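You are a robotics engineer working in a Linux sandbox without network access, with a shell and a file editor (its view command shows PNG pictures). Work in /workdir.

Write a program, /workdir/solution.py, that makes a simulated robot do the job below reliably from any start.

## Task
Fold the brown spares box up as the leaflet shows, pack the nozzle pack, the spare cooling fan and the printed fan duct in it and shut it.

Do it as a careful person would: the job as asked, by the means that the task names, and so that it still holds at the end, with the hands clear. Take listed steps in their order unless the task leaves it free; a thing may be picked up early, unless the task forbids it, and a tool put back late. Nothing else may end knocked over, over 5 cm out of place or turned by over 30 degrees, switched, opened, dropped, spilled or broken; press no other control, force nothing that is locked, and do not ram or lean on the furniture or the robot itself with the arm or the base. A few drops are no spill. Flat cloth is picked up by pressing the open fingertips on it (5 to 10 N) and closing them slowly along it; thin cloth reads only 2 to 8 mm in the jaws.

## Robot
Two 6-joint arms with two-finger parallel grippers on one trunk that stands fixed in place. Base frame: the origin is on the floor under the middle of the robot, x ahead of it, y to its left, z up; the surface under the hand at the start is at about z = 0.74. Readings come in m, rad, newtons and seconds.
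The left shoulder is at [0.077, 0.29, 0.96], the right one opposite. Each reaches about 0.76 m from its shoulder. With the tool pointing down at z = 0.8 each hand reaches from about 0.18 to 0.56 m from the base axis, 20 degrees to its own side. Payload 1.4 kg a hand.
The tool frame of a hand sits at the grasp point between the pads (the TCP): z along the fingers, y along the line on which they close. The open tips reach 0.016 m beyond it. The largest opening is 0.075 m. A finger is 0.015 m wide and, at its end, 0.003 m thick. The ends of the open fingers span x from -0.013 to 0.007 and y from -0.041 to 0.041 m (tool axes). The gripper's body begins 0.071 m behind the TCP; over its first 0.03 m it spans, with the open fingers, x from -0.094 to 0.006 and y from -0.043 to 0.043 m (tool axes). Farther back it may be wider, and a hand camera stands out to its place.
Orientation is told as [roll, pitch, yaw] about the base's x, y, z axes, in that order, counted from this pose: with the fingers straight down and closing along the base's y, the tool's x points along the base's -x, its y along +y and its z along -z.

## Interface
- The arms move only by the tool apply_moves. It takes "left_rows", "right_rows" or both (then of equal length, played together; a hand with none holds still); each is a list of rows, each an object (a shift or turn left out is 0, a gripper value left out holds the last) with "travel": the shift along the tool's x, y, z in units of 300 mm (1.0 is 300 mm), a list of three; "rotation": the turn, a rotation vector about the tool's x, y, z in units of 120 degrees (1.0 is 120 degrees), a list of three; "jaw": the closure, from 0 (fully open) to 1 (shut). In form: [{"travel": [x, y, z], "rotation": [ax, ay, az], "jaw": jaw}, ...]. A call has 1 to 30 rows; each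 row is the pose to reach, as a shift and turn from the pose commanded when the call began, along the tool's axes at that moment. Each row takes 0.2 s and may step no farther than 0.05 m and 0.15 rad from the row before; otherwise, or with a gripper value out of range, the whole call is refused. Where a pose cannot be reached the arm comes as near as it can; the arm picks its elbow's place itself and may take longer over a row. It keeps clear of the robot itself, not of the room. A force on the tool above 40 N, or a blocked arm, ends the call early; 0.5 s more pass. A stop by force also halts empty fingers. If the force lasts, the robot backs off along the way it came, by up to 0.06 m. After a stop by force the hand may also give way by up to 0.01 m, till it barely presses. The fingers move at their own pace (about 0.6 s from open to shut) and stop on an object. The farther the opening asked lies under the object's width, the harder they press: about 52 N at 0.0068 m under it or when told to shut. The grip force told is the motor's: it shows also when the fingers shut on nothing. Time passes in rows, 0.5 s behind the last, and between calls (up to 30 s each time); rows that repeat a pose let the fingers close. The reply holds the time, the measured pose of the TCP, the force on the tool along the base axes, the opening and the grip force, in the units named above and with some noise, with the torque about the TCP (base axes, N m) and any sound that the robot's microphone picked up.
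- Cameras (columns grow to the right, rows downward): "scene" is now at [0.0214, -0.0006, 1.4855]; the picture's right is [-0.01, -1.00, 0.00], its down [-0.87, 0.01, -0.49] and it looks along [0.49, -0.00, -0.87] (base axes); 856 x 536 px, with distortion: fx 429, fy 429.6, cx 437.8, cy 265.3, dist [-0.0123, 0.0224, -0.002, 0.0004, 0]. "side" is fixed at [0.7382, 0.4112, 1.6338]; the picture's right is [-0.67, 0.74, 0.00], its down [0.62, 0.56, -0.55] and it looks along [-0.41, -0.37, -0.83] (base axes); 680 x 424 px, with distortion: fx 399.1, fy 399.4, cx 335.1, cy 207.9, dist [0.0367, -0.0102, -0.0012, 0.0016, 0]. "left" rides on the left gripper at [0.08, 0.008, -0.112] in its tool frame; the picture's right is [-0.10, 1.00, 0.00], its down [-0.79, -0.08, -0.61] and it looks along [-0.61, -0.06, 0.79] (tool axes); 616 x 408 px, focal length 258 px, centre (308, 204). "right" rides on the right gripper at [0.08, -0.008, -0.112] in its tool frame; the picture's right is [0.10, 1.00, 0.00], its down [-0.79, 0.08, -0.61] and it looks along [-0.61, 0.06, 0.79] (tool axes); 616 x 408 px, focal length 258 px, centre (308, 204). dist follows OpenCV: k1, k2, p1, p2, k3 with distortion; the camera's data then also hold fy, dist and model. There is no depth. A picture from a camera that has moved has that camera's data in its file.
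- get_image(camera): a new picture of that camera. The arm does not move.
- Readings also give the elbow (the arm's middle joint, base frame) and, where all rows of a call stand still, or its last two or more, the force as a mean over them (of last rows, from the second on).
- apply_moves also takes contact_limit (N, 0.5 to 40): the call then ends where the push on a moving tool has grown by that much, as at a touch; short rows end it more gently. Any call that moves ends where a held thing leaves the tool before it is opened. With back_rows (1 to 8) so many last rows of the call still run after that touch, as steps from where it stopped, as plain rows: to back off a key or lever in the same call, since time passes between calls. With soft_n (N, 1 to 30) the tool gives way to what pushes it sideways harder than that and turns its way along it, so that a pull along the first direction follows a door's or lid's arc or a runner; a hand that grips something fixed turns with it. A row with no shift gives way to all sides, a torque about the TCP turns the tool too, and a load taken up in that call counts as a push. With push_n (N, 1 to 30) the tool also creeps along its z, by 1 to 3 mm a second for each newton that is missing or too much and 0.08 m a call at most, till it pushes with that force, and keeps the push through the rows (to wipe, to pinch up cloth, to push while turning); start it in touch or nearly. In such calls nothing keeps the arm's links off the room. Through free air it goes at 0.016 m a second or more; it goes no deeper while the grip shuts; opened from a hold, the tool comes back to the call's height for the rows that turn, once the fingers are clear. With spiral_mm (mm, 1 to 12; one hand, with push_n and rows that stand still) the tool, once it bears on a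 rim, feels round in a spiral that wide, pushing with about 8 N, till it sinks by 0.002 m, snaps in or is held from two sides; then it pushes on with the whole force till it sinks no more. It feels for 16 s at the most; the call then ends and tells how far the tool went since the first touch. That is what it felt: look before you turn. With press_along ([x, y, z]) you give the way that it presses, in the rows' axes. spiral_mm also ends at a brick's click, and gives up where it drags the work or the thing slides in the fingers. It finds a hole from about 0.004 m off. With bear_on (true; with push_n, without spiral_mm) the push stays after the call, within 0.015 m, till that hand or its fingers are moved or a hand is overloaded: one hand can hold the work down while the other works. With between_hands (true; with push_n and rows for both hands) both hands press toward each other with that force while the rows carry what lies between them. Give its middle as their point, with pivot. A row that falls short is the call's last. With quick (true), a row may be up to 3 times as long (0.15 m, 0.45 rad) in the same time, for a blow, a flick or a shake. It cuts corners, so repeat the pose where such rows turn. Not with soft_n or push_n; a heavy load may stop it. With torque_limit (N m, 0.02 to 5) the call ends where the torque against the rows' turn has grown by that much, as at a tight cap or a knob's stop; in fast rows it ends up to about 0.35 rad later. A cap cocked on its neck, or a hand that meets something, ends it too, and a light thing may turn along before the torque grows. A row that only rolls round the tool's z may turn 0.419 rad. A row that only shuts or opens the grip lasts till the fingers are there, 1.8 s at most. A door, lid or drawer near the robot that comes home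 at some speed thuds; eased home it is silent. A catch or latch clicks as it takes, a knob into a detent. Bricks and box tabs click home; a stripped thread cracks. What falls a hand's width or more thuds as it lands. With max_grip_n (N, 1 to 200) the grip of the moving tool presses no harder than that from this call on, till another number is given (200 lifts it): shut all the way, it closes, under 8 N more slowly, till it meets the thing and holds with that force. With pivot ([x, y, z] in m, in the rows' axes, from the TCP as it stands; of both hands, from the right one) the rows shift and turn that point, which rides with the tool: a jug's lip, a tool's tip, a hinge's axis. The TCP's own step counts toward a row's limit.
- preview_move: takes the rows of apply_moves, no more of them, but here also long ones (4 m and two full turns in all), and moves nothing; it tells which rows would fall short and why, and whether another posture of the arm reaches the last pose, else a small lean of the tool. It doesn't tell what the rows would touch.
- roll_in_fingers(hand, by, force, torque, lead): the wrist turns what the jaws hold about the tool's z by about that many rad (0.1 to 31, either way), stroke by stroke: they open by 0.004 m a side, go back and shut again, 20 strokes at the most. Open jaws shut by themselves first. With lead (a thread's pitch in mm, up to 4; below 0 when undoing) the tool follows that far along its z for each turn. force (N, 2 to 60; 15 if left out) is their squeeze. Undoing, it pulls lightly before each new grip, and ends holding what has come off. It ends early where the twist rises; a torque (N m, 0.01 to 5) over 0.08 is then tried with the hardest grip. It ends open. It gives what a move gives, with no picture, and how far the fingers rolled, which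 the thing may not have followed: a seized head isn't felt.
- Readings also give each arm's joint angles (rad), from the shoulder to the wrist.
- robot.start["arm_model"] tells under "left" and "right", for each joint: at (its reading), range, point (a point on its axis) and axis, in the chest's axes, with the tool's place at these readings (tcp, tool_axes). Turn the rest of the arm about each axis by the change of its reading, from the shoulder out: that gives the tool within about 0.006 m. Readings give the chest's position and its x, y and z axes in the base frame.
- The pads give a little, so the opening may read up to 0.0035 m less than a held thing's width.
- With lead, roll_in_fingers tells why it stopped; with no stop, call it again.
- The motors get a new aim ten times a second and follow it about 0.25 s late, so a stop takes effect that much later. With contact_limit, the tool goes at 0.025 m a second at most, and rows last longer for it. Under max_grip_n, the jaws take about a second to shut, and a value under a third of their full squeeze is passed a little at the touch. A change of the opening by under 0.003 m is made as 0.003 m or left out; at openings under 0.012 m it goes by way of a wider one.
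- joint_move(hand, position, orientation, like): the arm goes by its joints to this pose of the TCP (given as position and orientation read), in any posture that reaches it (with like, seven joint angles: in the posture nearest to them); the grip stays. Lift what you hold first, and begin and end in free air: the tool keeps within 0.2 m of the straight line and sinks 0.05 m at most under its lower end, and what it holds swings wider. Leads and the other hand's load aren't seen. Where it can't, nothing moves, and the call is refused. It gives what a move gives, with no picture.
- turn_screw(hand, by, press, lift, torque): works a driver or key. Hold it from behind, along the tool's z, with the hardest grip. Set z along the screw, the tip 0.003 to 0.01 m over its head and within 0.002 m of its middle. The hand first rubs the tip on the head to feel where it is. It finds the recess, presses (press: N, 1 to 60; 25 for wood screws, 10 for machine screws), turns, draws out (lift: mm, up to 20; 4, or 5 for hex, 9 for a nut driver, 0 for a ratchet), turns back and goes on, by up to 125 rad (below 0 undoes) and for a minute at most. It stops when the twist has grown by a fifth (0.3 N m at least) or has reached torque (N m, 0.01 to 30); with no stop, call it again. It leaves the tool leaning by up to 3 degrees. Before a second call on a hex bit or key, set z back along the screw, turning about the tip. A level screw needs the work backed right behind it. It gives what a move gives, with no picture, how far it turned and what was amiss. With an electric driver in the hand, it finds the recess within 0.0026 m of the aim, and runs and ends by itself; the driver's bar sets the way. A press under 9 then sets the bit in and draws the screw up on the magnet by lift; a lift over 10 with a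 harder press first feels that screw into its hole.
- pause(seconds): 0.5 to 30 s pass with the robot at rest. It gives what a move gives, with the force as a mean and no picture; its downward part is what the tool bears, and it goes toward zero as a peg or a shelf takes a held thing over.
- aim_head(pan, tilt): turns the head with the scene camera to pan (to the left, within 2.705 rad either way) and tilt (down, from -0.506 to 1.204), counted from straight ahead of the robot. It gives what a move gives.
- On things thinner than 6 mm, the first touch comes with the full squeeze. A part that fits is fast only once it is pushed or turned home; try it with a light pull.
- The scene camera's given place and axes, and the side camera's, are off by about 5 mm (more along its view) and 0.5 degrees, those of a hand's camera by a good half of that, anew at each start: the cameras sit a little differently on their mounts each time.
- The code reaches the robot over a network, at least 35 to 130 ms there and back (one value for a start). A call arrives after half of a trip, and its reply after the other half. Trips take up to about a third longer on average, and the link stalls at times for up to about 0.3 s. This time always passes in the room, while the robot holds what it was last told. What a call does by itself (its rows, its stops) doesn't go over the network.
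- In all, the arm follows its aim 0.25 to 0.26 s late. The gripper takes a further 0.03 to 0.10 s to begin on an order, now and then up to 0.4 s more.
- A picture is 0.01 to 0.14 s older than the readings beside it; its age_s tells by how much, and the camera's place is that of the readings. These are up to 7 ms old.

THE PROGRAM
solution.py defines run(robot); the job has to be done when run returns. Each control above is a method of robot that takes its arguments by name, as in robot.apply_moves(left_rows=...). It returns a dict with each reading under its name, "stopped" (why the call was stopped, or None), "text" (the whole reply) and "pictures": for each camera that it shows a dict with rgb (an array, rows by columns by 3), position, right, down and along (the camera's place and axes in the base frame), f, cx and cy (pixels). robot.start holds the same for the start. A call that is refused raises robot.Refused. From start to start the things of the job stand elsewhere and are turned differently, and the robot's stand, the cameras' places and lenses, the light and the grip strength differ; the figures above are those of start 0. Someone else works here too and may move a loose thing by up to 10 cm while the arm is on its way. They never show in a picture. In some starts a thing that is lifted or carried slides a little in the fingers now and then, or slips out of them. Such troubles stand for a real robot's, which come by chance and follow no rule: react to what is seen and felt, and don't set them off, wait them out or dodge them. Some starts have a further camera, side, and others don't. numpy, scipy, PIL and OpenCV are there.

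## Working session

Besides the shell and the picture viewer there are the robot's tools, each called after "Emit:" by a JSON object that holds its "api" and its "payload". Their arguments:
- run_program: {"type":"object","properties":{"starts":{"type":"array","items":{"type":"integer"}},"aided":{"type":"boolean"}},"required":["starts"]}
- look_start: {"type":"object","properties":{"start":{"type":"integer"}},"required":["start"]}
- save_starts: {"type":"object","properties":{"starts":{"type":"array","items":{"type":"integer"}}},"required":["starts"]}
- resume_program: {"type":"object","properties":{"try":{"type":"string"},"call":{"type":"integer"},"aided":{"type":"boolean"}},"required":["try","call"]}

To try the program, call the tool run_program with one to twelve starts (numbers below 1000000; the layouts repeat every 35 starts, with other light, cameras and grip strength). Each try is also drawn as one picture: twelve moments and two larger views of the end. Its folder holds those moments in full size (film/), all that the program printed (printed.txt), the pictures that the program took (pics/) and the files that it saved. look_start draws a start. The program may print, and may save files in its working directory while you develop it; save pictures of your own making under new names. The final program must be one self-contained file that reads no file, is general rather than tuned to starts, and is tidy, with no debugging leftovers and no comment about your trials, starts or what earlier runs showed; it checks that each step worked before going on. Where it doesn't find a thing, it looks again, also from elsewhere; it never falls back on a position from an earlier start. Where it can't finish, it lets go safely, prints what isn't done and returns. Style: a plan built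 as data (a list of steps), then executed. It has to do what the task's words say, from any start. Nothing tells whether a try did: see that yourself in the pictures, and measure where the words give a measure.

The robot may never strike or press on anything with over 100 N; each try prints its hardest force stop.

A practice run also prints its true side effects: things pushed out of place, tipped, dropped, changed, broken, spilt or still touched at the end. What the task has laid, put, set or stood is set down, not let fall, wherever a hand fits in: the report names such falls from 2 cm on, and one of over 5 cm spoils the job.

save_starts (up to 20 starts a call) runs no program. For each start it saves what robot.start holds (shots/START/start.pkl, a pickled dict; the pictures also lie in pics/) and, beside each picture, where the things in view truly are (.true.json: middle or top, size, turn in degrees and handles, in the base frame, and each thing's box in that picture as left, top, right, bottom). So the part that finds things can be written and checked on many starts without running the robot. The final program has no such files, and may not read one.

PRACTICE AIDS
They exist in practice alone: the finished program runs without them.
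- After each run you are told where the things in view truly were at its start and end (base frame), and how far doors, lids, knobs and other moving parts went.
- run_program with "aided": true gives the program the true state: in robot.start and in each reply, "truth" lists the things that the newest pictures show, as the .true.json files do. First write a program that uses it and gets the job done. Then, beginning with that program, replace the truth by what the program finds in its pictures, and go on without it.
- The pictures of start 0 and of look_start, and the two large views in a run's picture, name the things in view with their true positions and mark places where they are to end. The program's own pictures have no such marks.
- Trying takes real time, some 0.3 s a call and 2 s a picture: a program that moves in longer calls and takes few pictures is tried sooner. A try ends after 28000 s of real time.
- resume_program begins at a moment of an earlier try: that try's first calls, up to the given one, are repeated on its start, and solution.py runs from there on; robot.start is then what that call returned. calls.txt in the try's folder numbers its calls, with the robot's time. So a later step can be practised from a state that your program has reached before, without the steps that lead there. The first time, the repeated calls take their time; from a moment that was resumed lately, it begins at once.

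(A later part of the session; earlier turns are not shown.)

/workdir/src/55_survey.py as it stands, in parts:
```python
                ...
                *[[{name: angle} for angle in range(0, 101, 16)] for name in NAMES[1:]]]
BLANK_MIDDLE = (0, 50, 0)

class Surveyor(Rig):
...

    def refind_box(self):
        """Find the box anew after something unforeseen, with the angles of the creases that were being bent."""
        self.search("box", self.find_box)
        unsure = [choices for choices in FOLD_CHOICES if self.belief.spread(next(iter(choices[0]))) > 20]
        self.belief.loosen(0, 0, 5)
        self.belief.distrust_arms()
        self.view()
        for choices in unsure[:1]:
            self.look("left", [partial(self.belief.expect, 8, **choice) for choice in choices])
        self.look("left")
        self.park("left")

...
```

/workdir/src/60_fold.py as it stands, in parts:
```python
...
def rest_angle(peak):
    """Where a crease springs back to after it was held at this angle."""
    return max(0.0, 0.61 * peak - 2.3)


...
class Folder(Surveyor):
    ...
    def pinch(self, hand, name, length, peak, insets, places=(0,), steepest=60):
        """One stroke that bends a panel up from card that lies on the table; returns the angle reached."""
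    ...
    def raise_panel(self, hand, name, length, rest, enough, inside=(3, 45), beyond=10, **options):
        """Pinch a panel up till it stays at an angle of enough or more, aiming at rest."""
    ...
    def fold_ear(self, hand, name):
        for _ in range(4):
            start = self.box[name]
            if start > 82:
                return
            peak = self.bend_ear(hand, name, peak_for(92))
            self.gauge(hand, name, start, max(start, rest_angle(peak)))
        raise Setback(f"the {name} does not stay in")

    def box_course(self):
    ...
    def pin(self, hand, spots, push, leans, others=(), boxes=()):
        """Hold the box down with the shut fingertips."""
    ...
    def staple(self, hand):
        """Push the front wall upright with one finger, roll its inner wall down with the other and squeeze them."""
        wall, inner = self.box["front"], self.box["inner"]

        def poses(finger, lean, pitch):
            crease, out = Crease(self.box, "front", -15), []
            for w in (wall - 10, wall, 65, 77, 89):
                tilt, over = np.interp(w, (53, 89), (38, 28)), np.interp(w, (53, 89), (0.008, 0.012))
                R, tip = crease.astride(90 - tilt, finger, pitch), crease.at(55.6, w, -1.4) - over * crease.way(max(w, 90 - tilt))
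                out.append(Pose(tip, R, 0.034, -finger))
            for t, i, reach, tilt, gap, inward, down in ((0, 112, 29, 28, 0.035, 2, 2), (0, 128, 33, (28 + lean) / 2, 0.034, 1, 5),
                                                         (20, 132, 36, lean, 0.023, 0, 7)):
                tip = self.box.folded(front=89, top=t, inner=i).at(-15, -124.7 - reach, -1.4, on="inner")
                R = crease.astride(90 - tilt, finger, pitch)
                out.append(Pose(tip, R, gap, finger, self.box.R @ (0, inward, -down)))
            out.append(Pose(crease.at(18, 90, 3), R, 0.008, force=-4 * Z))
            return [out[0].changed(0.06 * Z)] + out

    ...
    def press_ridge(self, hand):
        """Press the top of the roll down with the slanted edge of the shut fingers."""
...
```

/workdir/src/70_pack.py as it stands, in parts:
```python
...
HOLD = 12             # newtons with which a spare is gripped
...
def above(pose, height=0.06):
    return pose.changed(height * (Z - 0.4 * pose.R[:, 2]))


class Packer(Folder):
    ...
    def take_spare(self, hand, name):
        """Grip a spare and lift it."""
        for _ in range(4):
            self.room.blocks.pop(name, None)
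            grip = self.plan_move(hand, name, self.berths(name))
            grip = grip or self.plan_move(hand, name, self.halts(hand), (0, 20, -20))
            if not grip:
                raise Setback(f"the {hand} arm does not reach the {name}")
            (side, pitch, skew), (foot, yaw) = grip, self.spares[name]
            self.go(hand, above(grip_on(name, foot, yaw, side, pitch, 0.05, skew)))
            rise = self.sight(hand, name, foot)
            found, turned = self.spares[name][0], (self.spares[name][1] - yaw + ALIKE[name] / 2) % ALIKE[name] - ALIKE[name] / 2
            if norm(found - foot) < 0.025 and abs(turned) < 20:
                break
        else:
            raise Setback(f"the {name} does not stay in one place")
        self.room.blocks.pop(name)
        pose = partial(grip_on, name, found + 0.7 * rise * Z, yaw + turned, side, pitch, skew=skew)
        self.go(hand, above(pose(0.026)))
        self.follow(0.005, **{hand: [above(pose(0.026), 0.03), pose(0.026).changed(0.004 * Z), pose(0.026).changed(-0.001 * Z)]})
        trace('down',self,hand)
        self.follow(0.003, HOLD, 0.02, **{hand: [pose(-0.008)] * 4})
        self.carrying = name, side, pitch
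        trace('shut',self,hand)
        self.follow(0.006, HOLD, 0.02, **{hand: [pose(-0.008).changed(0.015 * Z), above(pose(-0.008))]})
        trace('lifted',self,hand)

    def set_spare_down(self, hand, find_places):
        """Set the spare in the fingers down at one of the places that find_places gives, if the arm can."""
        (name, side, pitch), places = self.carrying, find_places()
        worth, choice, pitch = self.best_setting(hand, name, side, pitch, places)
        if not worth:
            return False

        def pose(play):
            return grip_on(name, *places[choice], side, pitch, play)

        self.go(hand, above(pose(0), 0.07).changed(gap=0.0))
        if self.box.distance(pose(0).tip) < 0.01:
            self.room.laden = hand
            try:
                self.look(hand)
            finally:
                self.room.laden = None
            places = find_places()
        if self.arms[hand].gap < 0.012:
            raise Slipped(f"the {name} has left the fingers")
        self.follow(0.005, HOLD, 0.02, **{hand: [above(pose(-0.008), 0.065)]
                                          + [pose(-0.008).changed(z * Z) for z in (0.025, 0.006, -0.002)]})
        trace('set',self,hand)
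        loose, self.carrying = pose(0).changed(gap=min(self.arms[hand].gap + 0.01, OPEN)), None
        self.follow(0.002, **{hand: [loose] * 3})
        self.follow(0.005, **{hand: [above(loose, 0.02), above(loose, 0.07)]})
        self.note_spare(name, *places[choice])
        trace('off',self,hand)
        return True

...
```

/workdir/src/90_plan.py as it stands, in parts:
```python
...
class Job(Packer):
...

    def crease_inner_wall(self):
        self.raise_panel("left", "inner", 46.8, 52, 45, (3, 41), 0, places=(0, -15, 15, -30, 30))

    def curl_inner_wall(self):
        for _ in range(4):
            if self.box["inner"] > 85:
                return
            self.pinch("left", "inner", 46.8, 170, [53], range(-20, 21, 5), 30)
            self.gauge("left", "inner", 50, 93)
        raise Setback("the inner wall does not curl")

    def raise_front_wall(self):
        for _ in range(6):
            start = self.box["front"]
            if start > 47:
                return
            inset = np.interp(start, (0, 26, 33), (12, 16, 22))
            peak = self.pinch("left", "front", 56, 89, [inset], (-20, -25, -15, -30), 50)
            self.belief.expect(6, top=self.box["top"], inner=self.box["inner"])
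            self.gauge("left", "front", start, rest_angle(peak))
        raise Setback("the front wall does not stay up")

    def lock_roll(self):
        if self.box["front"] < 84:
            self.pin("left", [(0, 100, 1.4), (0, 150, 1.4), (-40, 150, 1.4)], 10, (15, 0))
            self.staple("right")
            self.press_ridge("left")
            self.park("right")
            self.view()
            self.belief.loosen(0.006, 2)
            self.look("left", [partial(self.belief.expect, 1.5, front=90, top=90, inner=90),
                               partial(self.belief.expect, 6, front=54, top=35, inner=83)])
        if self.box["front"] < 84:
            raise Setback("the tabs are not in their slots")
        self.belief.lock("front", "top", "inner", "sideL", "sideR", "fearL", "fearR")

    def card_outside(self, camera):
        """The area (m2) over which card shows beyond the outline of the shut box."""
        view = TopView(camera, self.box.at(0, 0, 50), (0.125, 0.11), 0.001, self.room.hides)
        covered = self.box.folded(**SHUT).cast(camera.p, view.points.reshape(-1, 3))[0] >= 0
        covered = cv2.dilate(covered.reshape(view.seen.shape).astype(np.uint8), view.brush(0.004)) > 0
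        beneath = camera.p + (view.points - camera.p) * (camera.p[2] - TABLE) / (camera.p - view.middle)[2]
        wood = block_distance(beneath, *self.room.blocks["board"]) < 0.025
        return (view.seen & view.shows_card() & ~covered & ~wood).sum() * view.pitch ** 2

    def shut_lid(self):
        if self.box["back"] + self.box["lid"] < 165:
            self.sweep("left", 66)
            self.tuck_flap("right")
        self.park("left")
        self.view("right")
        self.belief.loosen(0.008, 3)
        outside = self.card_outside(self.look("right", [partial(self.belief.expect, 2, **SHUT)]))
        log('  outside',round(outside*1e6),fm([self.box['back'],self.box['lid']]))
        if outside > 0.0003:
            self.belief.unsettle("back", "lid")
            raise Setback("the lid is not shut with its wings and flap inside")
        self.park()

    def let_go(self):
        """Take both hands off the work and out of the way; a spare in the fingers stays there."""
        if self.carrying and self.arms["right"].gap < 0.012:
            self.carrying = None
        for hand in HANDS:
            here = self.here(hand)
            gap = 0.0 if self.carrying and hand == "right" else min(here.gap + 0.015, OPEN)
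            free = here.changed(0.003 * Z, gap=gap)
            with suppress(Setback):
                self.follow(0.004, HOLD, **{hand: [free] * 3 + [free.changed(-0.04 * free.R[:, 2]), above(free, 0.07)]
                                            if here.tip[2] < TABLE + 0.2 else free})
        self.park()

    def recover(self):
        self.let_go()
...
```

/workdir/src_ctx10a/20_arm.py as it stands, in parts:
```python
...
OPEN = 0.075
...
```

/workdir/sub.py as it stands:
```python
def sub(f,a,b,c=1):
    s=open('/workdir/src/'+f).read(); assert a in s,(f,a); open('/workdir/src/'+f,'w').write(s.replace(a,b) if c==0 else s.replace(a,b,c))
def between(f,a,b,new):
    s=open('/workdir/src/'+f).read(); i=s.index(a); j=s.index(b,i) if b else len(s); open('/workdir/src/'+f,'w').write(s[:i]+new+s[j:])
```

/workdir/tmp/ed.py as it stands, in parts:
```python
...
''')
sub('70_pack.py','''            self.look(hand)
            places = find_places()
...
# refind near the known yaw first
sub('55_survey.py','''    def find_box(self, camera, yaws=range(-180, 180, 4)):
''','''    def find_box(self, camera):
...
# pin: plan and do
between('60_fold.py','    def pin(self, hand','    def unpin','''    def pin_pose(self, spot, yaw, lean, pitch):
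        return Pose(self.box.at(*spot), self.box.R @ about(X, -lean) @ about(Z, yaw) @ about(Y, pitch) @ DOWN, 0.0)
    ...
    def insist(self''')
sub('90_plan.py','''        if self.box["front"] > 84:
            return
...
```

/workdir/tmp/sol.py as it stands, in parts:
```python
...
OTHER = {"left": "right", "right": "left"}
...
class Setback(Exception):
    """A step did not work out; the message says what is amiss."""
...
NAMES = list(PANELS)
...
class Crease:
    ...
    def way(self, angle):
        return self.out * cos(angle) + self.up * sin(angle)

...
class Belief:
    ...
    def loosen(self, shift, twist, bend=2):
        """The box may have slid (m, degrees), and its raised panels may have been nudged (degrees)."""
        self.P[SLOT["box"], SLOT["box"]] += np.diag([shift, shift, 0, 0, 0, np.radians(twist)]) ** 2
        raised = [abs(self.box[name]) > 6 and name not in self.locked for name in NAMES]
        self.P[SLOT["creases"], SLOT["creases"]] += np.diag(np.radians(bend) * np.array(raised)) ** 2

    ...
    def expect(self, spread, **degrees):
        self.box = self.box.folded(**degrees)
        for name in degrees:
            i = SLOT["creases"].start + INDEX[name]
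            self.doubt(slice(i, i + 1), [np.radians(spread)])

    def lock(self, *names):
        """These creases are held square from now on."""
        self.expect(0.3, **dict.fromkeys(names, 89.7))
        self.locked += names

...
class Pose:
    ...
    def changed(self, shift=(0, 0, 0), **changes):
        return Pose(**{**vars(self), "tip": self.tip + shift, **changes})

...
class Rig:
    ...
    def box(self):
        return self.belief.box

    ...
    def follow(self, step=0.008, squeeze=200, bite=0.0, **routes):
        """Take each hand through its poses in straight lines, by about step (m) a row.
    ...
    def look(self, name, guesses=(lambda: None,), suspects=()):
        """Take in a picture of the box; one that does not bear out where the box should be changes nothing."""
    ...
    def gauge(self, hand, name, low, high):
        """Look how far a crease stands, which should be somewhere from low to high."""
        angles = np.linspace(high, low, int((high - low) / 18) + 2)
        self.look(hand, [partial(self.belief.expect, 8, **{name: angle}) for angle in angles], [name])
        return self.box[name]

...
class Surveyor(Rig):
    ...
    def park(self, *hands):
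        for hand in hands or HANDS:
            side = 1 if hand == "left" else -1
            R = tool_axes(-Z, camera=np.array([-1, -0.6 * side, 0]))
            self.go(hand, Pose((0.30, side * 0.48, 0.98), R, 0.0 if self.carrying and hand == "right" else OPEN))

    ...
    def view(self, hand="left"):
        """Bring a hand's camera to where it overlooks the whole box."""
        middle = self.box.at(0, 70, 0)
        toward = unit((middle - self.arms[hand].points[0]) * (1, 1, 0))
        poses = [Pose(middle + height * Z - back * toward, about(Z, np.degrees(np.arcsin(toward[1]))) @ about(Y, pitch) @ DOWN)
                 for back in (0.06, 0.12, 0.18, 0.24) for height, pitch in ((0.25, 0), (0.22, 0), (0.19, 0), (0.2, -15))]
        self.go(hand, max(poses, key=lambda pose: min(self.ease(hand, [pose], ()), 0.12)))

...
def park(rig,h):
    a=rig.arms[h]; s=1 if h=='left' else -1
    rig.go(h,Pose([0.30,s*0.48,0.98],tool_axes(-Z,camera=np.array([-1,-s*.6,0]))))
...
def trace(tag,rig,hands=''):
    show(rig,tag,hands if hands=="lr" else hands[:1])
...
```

```bash
cd /workdir && cat src/00_head.py src/40_belief.py; cat sub.py sm.py lg.sh
```

```text
"""Fold the spares box as its leaflet shows, pack the three spares in it and shut it."""
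import re
from contextlib import suppress
from functools import partial
from itertools import product

import cv2
import numpy as np
from scipy.spatial.transform import Rotation

HANDS = ("left", "right")
OTHER = {"left": "right", "right": "left"}
TABLE = 0.74
X, Y, Z = np.eye(3)


class Setback(Exception):
    """A step did not work out; the message says what is amiss."""


class Slipped(Setback):
    """What the fingers held has left them."""


# ---------------------------------------------------------------- geometry

def sin(degrees):
    return np.sin(np.radians(degrees))


def cos(degrees):
    return np.cos(np.radians(degrees))


def norm(v):
    return np.linalg.norm(v, axis=-1)


def unit(v):
    v = np.asarray(v, float)
    return v / np.maximum(norm(v), 1e-12)[..., None]


def skew(a):
    return np.array([[0, -a[2], a[1]], [a[2], 0, -a[0]], [-a[1], a[0], 0.0]])


def turn(vector):
    """Rotation matrix of a rotation vector (rad)."""
    angle = np.sqrt(np.dot(vector, vector))
    if angle < 1e-9:
        return np.eye(3)
    k = skew(np.asarray(vector) / angle)
    return np.eye(3) + np.sin(angle) * k + (1 - np.cos(angle)) * k @ k


def about(axis, degrees):
    return turn(np.asarray(axis, float) * np.radians(degrees))


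def rotvec(R):
    v = np.array([R[2, 1] - R[1, 2], R[0, 2] - R[2, 0], R[1, 0] - R[0, 1]]) / 2
    s, c = np.sqrt(v @ v), (R[0, 0] + R[1, 1] + R[2, 2] - 1) / 2
    if c < -0.99:
        return Rotation.from_matrix(R).as_rotvec()
    return v * (np.arctan2(s, c) / s if s > 1e-9 else 1.0)


def squared_up(columns):
    u, _, v = np.linalg.svd(np.array(columns, float).T)
    return u @ v


def read_pose(reply, hand):
    turned = Rotation.from_euler("xyz", reply[hand + "_orientation"]).as_matrix()
    return np.array(reply[hand + "_position"], float), turned @ np.diag([-1.0, 1.0, -1.0])


# ---------------------------------------------------------------- what is known of box, arms and cameras

def layout():
    sizes = [("box", 6), ("creases", len(NAMES)), ("scene", 6)]
    sizes += [((hand, name), 6) for hand in HANDS for name in ERRORS]
    ends = np.cumsum([size for _, size in sizes])
    return {key: slice(end - size, end) for (key, size), end in zip(sizes, ends)}, ends[-1]


SLOT, STATES = layout()


class Belief:
    """A Kalman filter over the box's pose and creases and the errors of arms and cameras."""

    def __init__(self, arms):
        self.arms = arms
        self.box = Box([0.4, 0, TABLE + CARD / 2], np.eye(3), np.zeros(len(NAMES)))
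        self.P = np.eye(STATES) * 1e-12
        self.locked = []      # creases that can no longer move
        self.forget_scene()
        for hand in HANDS:
            for name, spread in ERRORS.items():
                self.doubt(SLOT[hand, name], spread)
        self.seen_at = {hand: arms[hand].q.copy() for hand in HANDS}

    def doubt(self, slot, spread):
        """Forget these states but for the given spread."""
        self.P[slot, :] = self.P[:, slot] = 0
        self.P[slot, slot] = np.diag(np.square(spread) + 1e-12)

    def forget_scene(self):
        self.scene = np.zeros(6)
        self.doubt(SLOT["scene"], [0.005, 0.005, 0.007, 0.009, 0.009, 0.009])

    def place(self, x, y, yaw, shift=0.008, twist=2.0):
        """The box lies on the table about here."""
        self.box = Box([x, y, TABLE + CARD / 2], about(Z, yaw), self.box.angles)
        self.doubt(SLOT["box"], [shift, shift, 0.0003, 0.002, 0.002, np.radians(twist)])

    def loosen(self, shift, twist, bend=2):
        """The box may have slid (m, degrees), and its raised panels may have been nudged (degrees)."""
        self.P[SLOT["box"], SLOT["box"]] += np.diag([shift, shift, 0, 0, 0, np.radians(twist)]) ** 2
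        raised = [abs(self.box[name]) > 6 and name not in self.locked for name in NAMES]
        self.P[SLOT["creases"], SLOT["creases"]] += np.diag(np.radians(bend) * np.array(raised)) ** 2

    def distrust_arms(self):
        """What was learnt of the arms' errors may be partly wrong."""
        for hand, (name, spread) in product(HANDS, ERRORS.items()):
            self.P[SLOT[hand, name], SLOT[hand, name]] += np.diag(np.square(0.1 * spread))

    def expect(self, spread, **degrees):
        self.box = self.box.folded(**degrees)
        for name in degrees:
            i = SLOT["creases"].start + INDEX[name]
            self.doubt(slice(i, i + 1), [np.radians(spread)])

    def lock(self, *names):
        """These creases are held square from now on."""
        self.expect(0.3, **dict.fromkeys(names, 89.7))
        self.locked += names

    def unsettle(self, *names):
        """These creases are about to be bent, and may end at any angle."""
        self.expect(30, **{name: self.box[name] for name in names})

    def spread(self, name):
        i = SLOT["creases"].start + INDEX[name]
        return np.degrees(np.sqrt(self.P[i, i]))

    def snapshot(self):
        return self.box, self.scene, {hand: dict(arm.errors) for hand, arm in self.arms.items()}, self.P.copy()

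    def go_back(self, snapshot):
        self.shift_from(snapshot, np.zeros(STATES))
        self.P = snapshot[3].copy()

    def shift_from(self, snapshot, dx):
        box, scene, errors, _ = snapshot
        move = dx[SLOT["box"]]
        self.box = Box(box.p + move[:3], turn(move[3:]) @ box.R, box.angles + dx[SLOT["creases"]])
        self.scene = scene + dx[SLOT["scene"]]
        for hand, arm in self.arms.items():
            arm.errors = {name: errors[hand][name] + dx[SLOT[hand, name]] for name in ERRORS}

    def fade_play(self, hand):
        """What a picture told of an arm's play holds only near that posture."""
        arm, slot = self.arms[hand], SLOT[hand, "play"]
        kept = 0.9 * np.exp(-norm(arm.q - self.seen_at[hand]) / 0.3)
        self.P[slot, :] *= kept
        self.P[:, slot] *= kept
        self.P[slot, slot] += np.diag(ERRORS["play"] ** 2) * (1 - kept ** 2)
        arm.errors["play"] = arm.errors["play"] * kept
        self.seen_at[hand] = arm.q.copy()

    def set_camera(self, camera, name):
        """Put the camera where it truly is; return how it moves with each state."""
        J = np.zeros((6, STATES))
        if name not in HANDS:
            camera.p, camera.R = camera.told[0] + self.scene[:3], turn(self.scene[3:]) @ camera.told[1]
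            J[:, SLOT["scene"]] = np.eye(6)
            return J
        arm = self.arms[name]
        p, R, points, axes = arm.true_chain(arm.q, arm.aim)
        mount = arm.errors["mount"]
        camera.p, camera.R = p + R @ (arm.eye + mount[:3]), R @ turn(mount[3:]) @ arm.eye_axes
        joints = arm.jacobian(camera.p, points, axes)
        J[:, SLOT[name, "zero"]] = J[:, SLOT[name, "play"]] = joints
        J[:, SLOT[name, "flex"]] = joints * arm.load(arm.q, arm.aim)
        J[:, SLOT[name, "mount"]] = np.kron(np.eye(2), R)
        J[:, SLOT[name, "foot"]] = np.block([[np.eye(3), -skew(camera.p - points[0])], [np.zeros((3, 3)), np.eye(3)]])
        return J

    def box_rows(self, edges, camera_moves):
        """Pixels that each edge point moves outward per unit of each state."""
        box, pull, points = self.box, edges.pull, edges.points
        H = -np.c_[pull, np.cross(points - edges.camera.p, pull)] @ camera_moves
        H[:, SLOT["box"]] += np.c_[pull, np.cross(points - box.p, pull)]
        for i in range(1, len(NAMES)):
            pivot, axis = box.turns[i] @ PIVOT[i] + box.shifts[i], box.turns[i] @ AXIS[i]
            H[:, SLOT["creases"].start + i] = np.cross(points - pivot, pull) @ axis * CARRIES[i, edges.panel]
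        return H

    def refine(self, measure, radii):
        """Fit the states to what measure(radius, P) finds, searching ever more narrowly."""
        start, dx, P = self.snapshot(), np.zeros(STATES), self.P
        prior = np.linalg.inv(self.P)
        for radius in radii:
            H, offsets, noise, searched = measure(radius, self.P)
            found = np.isfinite(offsets)
            H, offsets, noise, step = H[found], offsets[found], noise[found], np.zeros(STATES)
            for _ in range(5):
                weight = 1 / (1 + ((offsets - H @ step) / np.maximum(0.7, searched[found] / 4)) ** 2) / noise ** 2
                P = np.linalg.inv(H.T * weight @ H + prior)
                step = P @ (H.T * weight @ offsets - prior @ dx)
            dx = dx + step
            self.shift_from(start, dx)
        self.P = (P + P.T) / 2

    def see_box(self, camera, name, hidden=None):
        """Take in a picture; return the box's edges in it."""
        def measure(radius, P):
            camera_moves = self.set_camera(camera, name)
            edges = Edges(camera, self.box, hidden)
            if len(edges.uv) == 0:
                return np.zeros((0, STATES)), np.zeros(0), np.zeros(0), np.zeros(0)
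            H = self.box_rows(edges, camera_moves)
            searched = np.clip(2.5 * np.sqrt((H @ P * H).sum(1)), 3, radius)
            return H, edges.offsets(searched), np.where(edges.on_card, 2.0, 1.0), searched

        self.refine(measure, (40, 28, 20, 14, 9, 6, 4, 3, 3) if name in HANDS else (12, 9, 6, 4, 3, 3))
        self.set_camera(camera, name)
        return Edges(camera, self.box, hidden)

    def see_best(self, camera, name, guesses, hidden):
        """Take in a picture under that one of several guesses which it bears out best."""
        start, results = self.snapshot(), []
        for guess in guesses:
            self.go_back(start)
            guess()
            edges = self.see_box(camera, name, hidden)
            results.append((merit(edges.fits()), self.snapshot(), edges))
        _, best, edges = max(results, key=lambda result: result[0])
        self.go_back(best)
        return edges

    def reseat(self, edges, name, hidden):
        """Where a picture fits poorly, try whether the box has been shifted."""
        def shifted(x, y):
            self.loosen(0.006, 3)
            self.box = Box(self.box.p + (x, y, 0), self.box.R, self.box.angles)

        fits, start = edges.fits(), self.snapshot()
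        if fits.sum() < 0.62 * len(fits):
            shifts = [partial(shifted, *shift) for shift in ((0, 0), (0.01, 0), (-0.01, 0), (0, 0.01), (0, -0.01))]
            moved = self.see_best(edges.camera, name, shifts, hidden)
            if merit(moved.fits()) > merit(fits) + 0.15 * len(fits):
                log('    reseat',fits.sum(),moved.fits().sum(),fm(self.box.p-start[0].p,1e3))
                return moved
            self.go_back(start)
            self.set_camera(edges.camera, name)
        return edges

    def mend(self, edges, name, hidden, suspects=()):
        """Try each panel that the picture does not bear out, and the suspects, at all other angles."""
        def own(edges):
            return edges.fits()[edges.panel == INDEX[crease]]

        def share(edges):
            return (own(edges).sum() + 2) / (len(own(edges)) + 4)

        for crease in NAMES[1:]:
            if crease in self.locked or share(edges) > 0.3 and crease not in suspects:
                continue
            start = self.snapshot()
            self.set_camera(edges.camera, name)
            boxes = [self.box.folded(**{crease: angle}) for angle in range(-50, 121, 5)]
            boxes = [box for box in boxes if box.corners(crease)[:, 2].min() > TABLE - 0.002]
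            angle = max(boxes or [self.box], key=lambda box: merit(Edges(edges.camera, box, hidden).fits(4.5)))[crease]
            if abs(angle - self.box[crease]) > 7:
                self.loosen(0.001, 0.5, 3)
                self.expect(4, **{crease: angle})
                mended = self.see_box(edges.camera, name, hidden)
                gain = merit(mended.fits()) - merit(edges.fits())
                more = mended.fits().sum() - edges.fits().sum()
                if share(mended) > 0.55 and min(gain, more - 6) > 0 and gain + merit(own(mended)) - merit(own(edges)) > 24:
                    log('    mend',crease,f'{start[0][crease]:.0f}>{self.box[crease]:.0f} share {share(mended):.2f} gain',gain)
                    edges = mended
                else:
                    self.go_back(start)
                    self.set_camera(edges.camera, name)
        return edges

    def see_fingers(self, camera, hand):
        """The open fingertips show how the hand's camera sits on its mount."""
        arm = self.arms[hand]
        tips, along = finger_edges(arm.gap)

        def measure(radius, _):
            self.set_camera(camera, hand)
            p, R = arm.pose()
            points = tips @ R.T + p
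            uv, normal, pull = camera.across(points, along @ R.T, unit(np.cross(points - camera.p, along @ R.T)))
            steps, rgb = camera.profiles(uv, normal, radius + 2)
            light, searched = rgb.sum(-1), np.full(len(uv), radius)
            slope = light[:, 2:] - light[:, :-2]
            H = np.zeros((len(uv), STATES))
            H[:, SLOT[hand, "mount"]] = -np.c_[pull @ R, np.cross(points - camera.p, pull) @ R]
            offsets = best_peaks(steps[1:-1], slope, slope / (light[:, :-2] + 60), searched, 0.2)
            return H, offsets, np.full(len(uv), 0.8), searched

        self.refine(measure, (14, 9, 5, 3, 3))


def sub(f,a,b,c=1):
    s=open('/workdir/src/'+f).read(); assert a in s,(f,a); open('/workdir/src/'+f,'w').write(s.replace(a,b) if c==0 else s.replace(a,b,c))
def between(f,a,b,new):
    s=open('/workdir/src/'+f).read(); i=s.index(a); j=s.index(b,i) if b else len(s); open('/workdir/src/'+f,'w').write(s[:i]+new+s[j:])
#!/usr/bin/env python3
"""sm.py N [ctx]: compact summary of newest N runs (or run numbers given as 067,068)"""
import sys,glob,re,os
a=sys.argv[1] if len(sys.argv)>1 else '1'; ctx=int(sys.argv[2]) if len(sys.argv)>2 else 0
runs=sorted(glob.glob('/workdir/runs/*'))
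ds=[d for d in runs if os.path.basename(d)[:3] in a.split(',')] if len(a)>2 else runs[-int(a):]
def sq(l): return re.sub(r'  +',' ',re.sub(r' dR [-0-9,]+| t0\b|np.float64','',l)).rstrip()[:190]
for d in ds:
    print('####',os.path.basename(d))
    if not os.path.exists(d+'/log.txt'): print(open(d+'/printed.txt').read()[-600:]); continue
    L=open(d+'/log.txt').read().split('\n'); marks=[]
    for i,l in enumerate(L):
        m=re.match(r'== mark (\S+) call (\d+) t=(\d+)',l)
        if m: marks.append(f'{m[1]}@{m[2]}'); t=m[3]
        if l.startswith(('!!','EXC','GAVE','ALL DONE')):
            if marks: print(' ',' '.join(marks)); marks=[]
            if l.startswith(('!!','EXC')):
                for x in L[max(0,i-ctx):i]: print('    ',sq(x))
            print(f'{i+1}:',sq(l))
    if marks: print(' ',' '.join(marks))
#!/bin/bash
# lg.sh RUNGLOB from to [width]
d=$(ls -d /workdir/runs/$1* | head -1)
sed -n "${2:-1},${3:-999}p" $d/log.txt | grep -v -E "^  spare|^  room| bite " | sed -E 's/ dR [-0-9,]+//g; s/ t0//; s/np.float64//g; s/  +/ /g' | cut -c1-${4:-140}
```

```bash
cd /workdir && cp -r src src_ctx11a && cat > tmp/p1.py <<'EOF'
from sub import *
sub('60_fold.py','for w in (wall - 10, wall, 65, 77, 89):','for w in (wall - 12, wall, 65, 77, 89):')
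sub('60_fold.py','return [out[0].changed(0.06 * Z)] + out','return [out[0].changed(0.06 * crease.way(52))] + out')
# ears: check after last pass
sub('60_fold.py','''            self.gauge(hand, name, start, max(start, rest_angle(peak)))
        raise Setback(f"the {name} does not stay in")''','''            self.gauge(hand, name, start, max(start, rest_angle(peak)))
        if self.box[name] <= 82:
            raise Setback(f"the {name} does not stay in")''')
between('90_plan.py','    def crease_inner_wall','    def card_outside','''    def crease_inner_wall(self):
        self.raise_panel("left", "inner", 46.8, 54, 47, (3, 41), 0, places=(0, -15, 15, -30, 30))

    def curl_inner_wall(self):
        for _ in range(4):
            self.crease_inner_wall()
            if self.box["inner"] > 85:
                return
            self.pinch("left", "inner", 46.8, 170, [53], range(-20, 21, 5), 30)
            self.gauge("left", "inner", 30, 93)
        if self.box["inner"] <= 85:
            raise Setback("the inner wall does not curl")

    def raise_front_wall(self):
        for _ in range(6):
            start = self.box["front"]
            if start > 47:
                return
            inset = np.interp(start, (0, 26, 33), (12, 16, 22))
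            peak = self.pinch("left", "front", 56, 89, [inset], (-20, -25, -15, -30), 50)
            self.belief.expect(6, top=self.box["top"], inner=self.box["inner"])
            self.gauge("left", "front", start, rest_angle(peak))
        if self.box["front"] <= 47:
            raise Setback("the front wall does not stay up")

    def lock_roll(self):
        if "click" in self.heard:
            self.judge_roll()
        if self.box["front"] < 84 or "click" not in self.heard:
            self.heard = ""
            self.raise_front_wall()
            self.pin("left", [(0, 100, 1.4), (0, 150, 1.4), (-40, 150, 1.4)], 10, (15, 0))
            self.staple("right")
            self.press_ridge("left")
            self.judge_roll()
        if self.box["front"] < 84 or "click" not in self.heard:
            raise Setback("the tabs are not in their slots")
        self.belief.lock("front", "top", "inner", "sideL", "sideR", "fearL", "fearR")

    def judge_roll(self):
        """Look whether the roll stands or has sprung open; it cannot stand unless its tabs have clicked."""
        self.park("right")
        self.view()
        self.belief.loosen(0.006, 2)
        states = [(6, OPEN_ROLL[k]) for k in range(len(OPEN_ROLL))] + [(1.5, ROLL)] * ("click" in self.heard)
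        self.look("left", [partial(self.belief.expect, spread, **angles) for spread, angles in states])

''')
EOF
grep -n "heard" -r src | grep -v 90_plan; grep -n "heard" runs/071_start6/log.txt runs/071_start22/log.txt runs/071_start13/log.txt runs/071_start2/log.txt runs/071_start14/log.txt runs/071_start18/log.txt | cut -c1-170; ./lg.sh 071_start22 $(grep -n "^-- 16" runs/071_start22/log.txt | cut -d: -f1) 330 150 | head -90
```

```text
src/60_fold.py:372:        holder, holding, self.heard = OTHER[hand], self.goal[OTHER[hand]], ""
src/60_fold.py:386:            if "click" in self.heard:
src/60_fold.py:393:        if "click" not in self.heard:
src/50_rig.py:50:        self.heard = ""
src/50_rig.py:64:        self.heard += " ".join(line for line in reply["text"].splitlines() if line.startswith("heard"))
runs/071_start6/log.txt:211:    >> 262 heard: click, click
runs/071_start13/log.txt:238:    >> 306 heard: click, click
runs/071_start2/log.txt:221:    >> 271 heard: click, click stopped in row 4 (right hand): the held thing left the tool; the commanded pose is now the measured one
runs/071_start14/log.txt:258:    >> 328 heard: click, click
runs/071_start18/log.txt:220:    >> 286 heard: click, click
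-- 16 raise the front wall @199
 pinch front start 0 inset 12 -15 1 0 45 [56. 45. 63.]
 look 201 l 260/329 2,0,0 [13/26] 
204 bent l:-15,-67,7 e -0,-9,5 F 0,-3,23 g57/2 | box 0,3,-0 y0 front=49 inner=101 top=4
206 off l:-17,-62,83 e -2,-5,-0 F -1,1,-2 g72/0 | box 0,3,1 y0 inner=93 top=1 front=25
 look 207 l 229/296 1,1,-0 [34/41] 
 pinch front start 29 inset 18 -15 1 0 50 [91. 46. 53.]
 look 209 l 290/387 1,0,-0 [33/55] 
212 bent l:-16,-54,6 e -1,-4,5 F -1,-1,25 g47/5 | box 2,3,-0 y1 front=92 top=5 fearL=103 fearR=116 sideR=87
214 off l:-17,-53,88 e -2,-2,-0 F -2,1,-2 g66/0 | box 2,3,1 y1 top=2 front=51 fearL=93 fearR=92
 look 215 l 222/304 -1,-1,-1 [20/23] 
== mark 16 call 215 t=674
-- 17 lay the box between the arms @215
 slide ('sideL', 0, 0, 1) 2 1 410,140,741
 look 218 l 233/313 -1,-2,-0 [5/10] 
220 grip 2.1 l:-91,7,30 e -2,1,-3 F 1,-0,0 g2/54 | box -2,2,1 y1 
221 slid l:-103,-68,29 e -3,1,-3 F -1,3,1 g2/53 | box -14,-72,0 y1 
 look 223 l 250/325 2,-0,0 [7/10] 
223 off l:-90,6,72 e 2,0,-0 F -0,0,-2 g30/0 | box -2,2,1 y1 
== mark 17 call 223 t=692
-- 18 roll the front wall over till its tabs click @223
 pin ((0, 150, 1.4), 0, 15, 0) 0.7
 look 225 l 274/322 1,1,-0 [0/2] 
226 pinned l:-2,150,2 e -2,-0,0 F -0,1,13 g0/42 | box -1,2,1 y0 
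 staple (1, 0, -45) 0.73717093819972
 look 228 r 173/201 -0,1,-1 [0/3] 
232 wall 0.3,1.9,-3.5 r:-16,-98,36 e -1,1,-1 F -1,-3,1 g34/0 | box -0,3,1 y0 inner=136 top=3 front=22
233 wall 0.3,1.9,-3.5 r:-20,-87,37 e -5,3,-4 F -0,-1,1 g34/0 | box -0,3,1 y0 inner=140 front=27
234 wall 0.3,1.9,-3.5 r:-20,-77,40 e -5,3,-4 F -2,-1,-1 g34/0 | box -0,3,1 y0 front=31
235 wall 0.3,1.9,-3.5 r:-20,-66,40 e -5,6,-4 F -2,-2,2 g34/0 | box -0,3,1 y0 fearL=95 front=34 fearR=95
236 tuck r:-21,-34,33 e -6,9,-3 F 1,1,3 g34/0 | box -0,3,1 y0 fearL=93 inner=155 front=27 top=7 fearR=92
238 close r:-20,-58,15 e -5,8,-3 F 0,3,2 g8/0 | box -0,3,1 y0 front=30 top=11
240 squeeze r:-19,-62,14 e -4,4,-4 F 1,1,4 g2/54 | box -1,3,1 y0 front=26 top=10
242 loose r:-13,-58,18 e 2,8,4 F -3,-5,2 g14/0 | box -0,-11,1 y1 fearL=108 front=32 inner=123 top=3
 press (55, 70, 22) 0.5814182494069411
 reseat 88 184 0,-13,0
 look 244 l 184/289 -1,13,-1 [0/24] fearL=90/108 front=93/32 top=50/3
247 press 22 l:48,-64,45 e -7,-1,-6 F 1,-0,22 g0/41 | r:-14,-45,19 e 2,8,5 F -1,0,1 g14/0 | box -0,2,0 y1 inner=118 sideR=92
250 press 26 l:47,-64,45 e -8,-1,-6 F -1,-0,26 g0/42 | r:-14,-45,19 e 2,8,5 F 0,1,1 g10/0 | box -0,2,0 y1 fearL=111 front=38 inner=93 sideL=82
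253 press 26 l:47,-64,45 e -8,-1,-6 F -0,1,25 g0/41 | r:-14,-45,19 e 2,8,5 F -1,-0,1 g10/0 | box -0,2,0 y1 
256 press 28 l:47,-65,45 e -8,-1,-6 F 0,0,26 g0/42 | r:-14,-45,19 e 2,8,5 F -1,-1,1 g9/1 | box -0,2,0 y1 
259 press 28 l:47,-65,45 e -8,-1,-6 F 1,-1,28 g0/42 | r:-14,-45,19 e 2,8,5 F -1,0,0 g9/1 | box -0,2,0 y1 
262 press 32 l:45,-66,42 e -10,-2,-9 F 0,0,30 g0/41 | r:-14,-45,19 e 2,8,5 F -1,0,1 g9/0 | box -0,2,0 y1 
265 off l:55,56,118 e 1,-2,-1 F 1,0,-1 g0/42 | r:-14,-60,77 e -1,-1,-2 F 0,-1,-1 g75/0 | box -5,-25,0 y4 fearL=92 inner=81 top=-1 fearR=90 sideR=87
 look 268 l 346/451 14,28,-1 [2/3] inner=91/81
== mark 18 call 268 t=807
-- 19 crease the flap @268
 pinch flap start 0 inset 3 0 -1 0 45 [50. 44. 41.]
 look 270 l 133/157 -1,2,1 [52/52] sideL=90/82
273 bent l:-1,249,6 e -1,5,4 F 0,3,22 g38/6 | box 2,3,0 y1 flap=48
275 off l:-1,247,57 e -1,4,1 F 1,1,-1 g51/0 | box 2,3,0 y1 flap=25
 look 276 l 108/114 1,-2,-0 [51/51] sideL=90/82
 pinch flap start 25 inset 27 0 -1 0 60 [105. 44. 39.]
 look 278 l 156/169 -1,1,0 [52/52] sideL=90/82
281 bent l:-1,222,5 e -1,2,3 F -1,0,24 g33/0 | box 0,2,0 y0 flap=113
283 off l:-1,221,55 e -1,2,-1 F -0,0,-2 g60/0 | box 0,2,0 y0 flap=64
 look 284 l 177/185 0,-1,0 [90/90] sideL=90/82
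== mark 19 call 284 t=861
-- 20 fold a wing in @284
 pinch wingL start 0 inset 3 0 -1 0 45 [50. 44. 42.]
 look 286 l 81/117 1,2,-0 [25/37] sideL=90/82 front=90/38
289 bent l:-86,183,5 e -7,1,4 F -5,0,24 g37/7 | box -1,1,0 y-0 wingL=48 flap=57
291 off l:-80,179,56 e -1,-3,-1 F 0,1,-2 g51/0 | box -1,1,0 y-0 wingL=23 flap=53
 look 292 l 74/104 1,2,0 [36/36] sideL=90/82 front=90/38
 pinch wingL start 21 inset 25 0 -1 0 45 [105. 45. 38.]
 look 294 l 91/124 -1,-1,-0 [29/37] sideL=90/82 front=90/38
297 bent l:-63,182,6 e -6,0,4 F -3,1,26 g32/0 | box -0,2,0 y0 wingL=110
299 off l:-55,183,56 e 1,1,-1 F -0,0,-3 g58/0 | box -0,2,0 y0 wingL=55
 look 300 l 134/154 0,0,-0 [65/65] sideL=90/82
 pinch wingL start 56 inset 41 0 1 0 60 [164. 30. 15.]
 look 303 l 198/284 -1,-2,-0 [49/65] sideL=90/82 front=90/38
306 bent l:-46,182,4 e -5,0,2 F 1,-1,22 g9/0 | box -1,1,0 y0 wingL=170
308 off l:-43,181,56 e -1,-1,-1 F -0,-0,-1 g54/0 | box -1,1,0 y0 wingL=102
 look 309 l 215/286 2,-0,0 [48/57] sideL=90/82
== mark 20 call 309 t=958
-- 21 fold a wing in @309
 pinch wingR start 0 inset 3 0 1 0 45 [50. 44. 42.]
 look 312 l 81/115 -3,3,-1 [37/37] sideL=90/82
 >> 315 stopped in row 13 (left hand): the held thing left the tool; the commanded pose is now the measured one
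316 off l:71,184,56 e -8,2,-11 F -4,0,-0 g74/0 | box -2,2,0 y1 wingR=18
 look 317 l 67/103 4,0,0 [37/37] sideL=90/82
 pinch wingR start 17 inset 24 0 1 0 45 [107. 45. 37.]
 look 320 l 84/117 -1,-3,-1 [37/37] sideL=90/82
323 bent l:64,183,3 e 6,1,1 F 5,-1,16 g41/7 | box -1,2,0 y0 wingR=85
325 off l:57,183,57 e -0,1,-0 F 0,-1,-3 g57/0 | box -2,1,0 y1 wingR=48
 look 326 l 128/177 3,1,0 [64/65] sideL=90/82
 pinch wingR start 49 inset 36 0 1 0 60 [107. 30. 41.]
 look 328 l 137/187 0,-1,0 [60/65] sideL=90/82 front=90/38
331 bent l:44,181,2 e -1,-1,0 F 2,1,23 g37/0 | box -1,3,0 y-0 wingR=113
333 off l:45,183,57 e -0,1,0 F -5,-1,-1 g69/0 | box -1,3,0 y-0 wingR=66
```

```bash
cd /workdir && cat > tmp/p1.py <<'EOF'
from sub import *
sub('60_fold.py','for w in (wall - 10, wall, 65, 77, 89):','for w in (wall - 12, wall, 65, 77, 89):')
sub('60_fold.py','wall, inner = self.box["front"], self.box["inner"]','wall = min(self.box["front"], 60)')
sub('60_fold.py','return [out[0].changed(0.06 * Z)] + out','return [out[0].changed(0.06 * crease.way(52))] + out')
sub('60_fold.py','holder, holding, self.heard = OTHER[hand], self.goal[OTHER[hand]], ""','holder, holding = OTHER[hand], self.goal[OTHER[hand]]')
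sub('60_fold.py','''            self.gauge(hand, name, start, max(start, rest_angle(peak)))
        raise Setback(f"the {name} does not stay in")''','''            self.gauge(hand, name, start, max(start, rest_angle(peak)))
        if self.box[name] <= 82:
            raise Setback(f"the {name} does not stay in")''')
between('90_plan.py','    def crease_inner_wall','    def card_outside','''    def crease_inner_wall(self, enough=47):
        self.raise_panel("left", "inner", 46.8, 54, enough, (3, 41), 0, places=(0, -15, 15, -30, 30))

    def curl_inner_wall(self):
        for _ in range(4):
            self.crease_inner_wall(44)
            if self.box["inner"] > 85:
                return
            self.pinch("left", "inner", 46.8, 170, [53], range(-20, 21, 5), 30)
            self.gauge("left", "inner", 32, 93)
        if self.box["inner"] <= 85:
            raise Setback("the inner wall does not curl")

    def raise_front_wall(self, enough=47):
        for _ in range(6):
            start = self.box["front"]
            if start > enough:
                return
            inset = np.interp(start, (0, 26, 33), (12, 16, 22))
            peak = self.pinch("left", "front", 56, 89, [inset], (-20, -25, -15, -30), 50)
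            self.belief.expect(6, top=self.box["top"], inner=self.box["inner"])
            self.gauge("left", "front", start, rest_angle(peak))
        if self.box["front"] <= enough:
            raise Setback("the front wall does not stay up")

    def rolled(self):
        return self.box["front"] > 84 and "click" in self.heard

    def lock_roll(self):
        if not self.rolled():
            self.raise_front_wall(42)
            self.pin("left", [(0, 100, 1.4), (0, 150, 1.4), (-40, 150, 1.4)], 10, (15, 0))
            self.heard = ""
            self.staple("right")
            self.press_ridge("left")
            self.park("right")
            self.view()
            self.belief.loosen(0.006, 2)
            self.look("left", self.guesses(ROLL_CHOICES))
        if not self.rolled():
            raise Setback("the tabs are not in their slots")
        self.belief.lock("front", "top", "inner", "sideL", "sideR", "fearL", "fearR")

''')
sub('90_plan.py','self.look("right", [partial(self.belief.expect, 2, **SHUT)])','self.look("right", self.guesses([SHUT]))')
between('55_survey.py','SHUT = ','BLANK_MIDDLE','''ROLL = dict(front=90, top=90, inner=90)
SHUT = dict(back=88, lid=93, flap=86, wingL=99, wingR=99)
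ROLL_CHOICES = [ROLL, *[dict(front=front, top=35, inner=83) for front in (54, 70)],
                *[dict(front=front, top=2, inner=88) for front in (35, 54)]]
LID_CHOICES = [SHUT, dict(back=87, lid=83, flap=55), dict(back=85, lid=65, flap=60),
               *[dict(back=back, lid=lid, flap=60) for back in (50, 68, 85) for lid in (20, 45)],
               *[dict(back=back, lid=0, flap=60) for back in (0, 16, 32, 48)]]
FOLD_CHOICES = [LID_CHOICES, ROLL_CHOICES, *[[{name: angle} for angle in range(0, 101, 16)] for name in NAMES[1:]]]
''')
sub('55_survey.py','''    def refind_box(self):''','''    def guesses(self, choices):
        """A guess for each choice of angles; the roll cannot stand unless its tabs have clicked."""
        return [partial(self.belief.expect, 2 if choice in (ROLL, SHUT) else 7, **choice)
                for choice in choices if choice != ROLL or "click" in self.heard]

    def refind_box(self):''')
sub('55_survey.py','self.look("left", [partial(self.belief.expect, 8, **choice) for choice in choices])','self.look("left", self.guesses(choices))')
# packing
sub('70_pack.py','''        self.carrying = name, side, pitch
        trace('shut',self,hand)
        self.follow(0.006, HOLD, 0.02,''','''        trace('shut',self,hand)
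        if self.arms[hand].gap < pose(-0.014).gap:
            raise Setback(f"the fingers have missed the {name}")
        self.carrying = name, side, pitch
        self.follow(0.006, HOLD, OPEN,''')
sub('70_pack.py','''self.follow(0.005, HOLD, 0.02, **{hand: [above(pose(-0.008), 0.065)]''','''self.follow(0.005, HOLD, OPEN, **{hand: [above(pose(-0.008), 0.065)]''')
sub('90_plan.py','''        if self.carrying and self.arms["right"].gap < 0.012:
            self.carrying = None
        for hand''','''        for hand''')
sub('90_plan.py','''else free})
        self.park()''','''else free})
        self.park()
        if self.arms["right"].gap < 0.012:
            self.carrying = None''')
EOF
python3 tmp/p1.py; grep -n "def rows" -A22 src/20_arm.py; grep -n -E "SETBACK|spare cooling|stopped|  move" runs/071_start13/log.txt | cut -c1-200; cat dev/off.py | head -50; cat tmp/h4.py
```

```text
58:    def rows(self, path):
59-        """Rows that take the joints along the path, each aimed ahead by what its friction holds back."""
60-        (origin, axes), rows, self.aims = self.aim_pose, [], []
61-        for q, gap in path:
62-            self.lead = np.clip(self.lead + 2.5 * (q - self.wanted), -FRICTION, FRICTION)
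63-            self.wanted, self.aim = q, np.clip(q + self.lead, self.limits[0] + 0.005, self.limits[1] - 0.005)
64-            p, R = self.aim_pose = self.chain(self.aim)[:2]
65-            self.aims.append((self.wanted, self.aim, self.aim_pose))
66-            rows.append({"travel": (axes.T @ (p - origin) / 0.3).tolist(),
67-                         "rotation": (rotvec(axes.T @ R) / np.radians(120)).tolist(),
68-                         "jaw": float(np.clip(1 - gap / OPEN, 0, 1))})
69-        return rows
70-
71-    def facing(self, bearing):
72-        """An easy posture with the arm turned this way (rad)."""
73-        here = np.arctan2(*np.cross(self.axes[1], Z)[1::-1])
74-        first = self.rest[0] + (bearing - here) * np.sign(self.axes[0, 2])
75-        return np.array([first, 0.4, 1.4, 1.3, 1.57, 0.0])
76-
77-    def chain(self, q):
78-        """TCP, tool axes, joint points and joint axes by the model alone."""
79-        d = (q - self.rest)[:, None, None]
80-        steps = np.eye(3) + np.sin(d) * self.skews + (1 - np.cos(d)) * self.skews @ self.skews
6:  spare cooling fan 0.73 517,-36,749 76
22:  spare cooling fan 0.73 513,-33,749 76
35:    >> 37 stopped in row 15 (left hand): the held thing left the tool; the commanded pose is now the measured one
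41:    >> 45 stopped in row 21 (left hand): the held thing left the tool; the commanded pose is now the measured one
66:    >> 74 stopped in row 13 (left hand): the held thing left the tool; the commanded pose is now the measured one
72:    >> 82 stopped in row 11 (left hand): the held thing left the tool; the commanded pose is now the measured one
78:    >> 90 the left forearm leant on something, up to 6 N stopped in row 20 (left hand): the held thing left the tool; the commanded pose is now the measured one
186:    >> 230 stopped in row 10 (left hand): the held thing left the tool; the commanded pose is now the measured one
193:    >> 238 stopped in row 5 (left hand): the force on the tool passed its limit at 40 N (the readings are from after the stop); the commanded pose is now the measured one
236:    >> 300 stopped in row 2 (right hand): the held thing left the tool; the commanded pose is now the measured one
326:  move cooling fan 1.29,270.00,-45.00,0.00
327:  spare cooling fan 0.86 523,-32,749 84
337:  spare cooling fan 0.51 467,218,740 48
338:  move cooling fan None
339:  move cooling fan None
340:!! SETBACK the right arm does not reach the cooling fan take_spare < pack
346:  spare cooling fan 0.66 431,188,749 20
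350:  move fan duct 1.37,270.00,-30.00,0.00
363:  move nozzle pack 1.32,270.00,-30.00,0.00
"""offline: camera of a saved picture under the belief of a mark"""
import sys; sys.path.insert(0,'/workdir/dev')
from dry import *
from PIL import Image
def load(run,n,name):
    d=glob.glob(f'/workdir/runs/{run}*')[0]; j=json.load(open(f'{d}/pics/{n:03d}_{name}.json')); j['rgb']=np.array(Image.open(f'{d}/pics/{n:03d}_{name}.png').convert('RGB')); return j
def pics(run,name):
    d=glob.glob(f'/workdir/runs/{run}*')[0]; return sorted(int(os.path.basename(f).split('_')[0]) for f in glob.glob(f'{d}/pics/*_{name}.png'))
def cam(rig,run,n,name):
    c=Camera(load(run,n,name),white_balance(load(run,0,name)))
    if name in HANDS:
        a=rig.arms[name]; R=c.R@a.eye_axes.T; p=c.p-R@a.eye; q=a.facing(np.arctan2(*(p-a.points[0])[1::-1]))
        for _ in range(100):
            h,A,pts,ax=a.chain(q); q=np.clip(q+damped(a.jacobian(h,pts,ax),np.r_[p-h,rotvec(R@A.T)]),*a.limits)
        a.q=q; a.aim=q.copy(); a.errors['play']=np.zeros(6)
    rig.belief.set_camera(c,name); c.mark_robot(rig.room.hides); return c
def start_truth(s): return {k:(np.array(t['centre']),t['yaw']) for k,t in truth(s).items() if k in('pack','fan','duct')}
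KEY={PACK:'pack',FAN:'fan',DUCT:'duct'}
def draw(c,name,foot,yaw,im,col):
    uv=c.project(SPARES[name]@about(Z,yaw).T+foot); cv2.polylines(im,[cv2.convexHull(np.int32(uv*8))],True,col,1,cv2.LINE_AA,3)
import sys; sys.path.insert(0,'dev')
from off import *
for run,mk,s,n,name in eval(sys.argv[1]):
    rig=dry(f'{run}:{mk}',s); n=pics(run,name)[n]; c=cam(rig,run,n,name); rig.belief.loosen(.008,3)
    e=rig.belief.see_best(c,name,[partial(rig.belief.expect,2,**SHUT)],rig.room.hides); f=e.fits()
    print(run,n,f.sum(),len(f),fm([rig.box['back'],rig.box['lid']]),round(rig.card_outside(c)*1e6))
```

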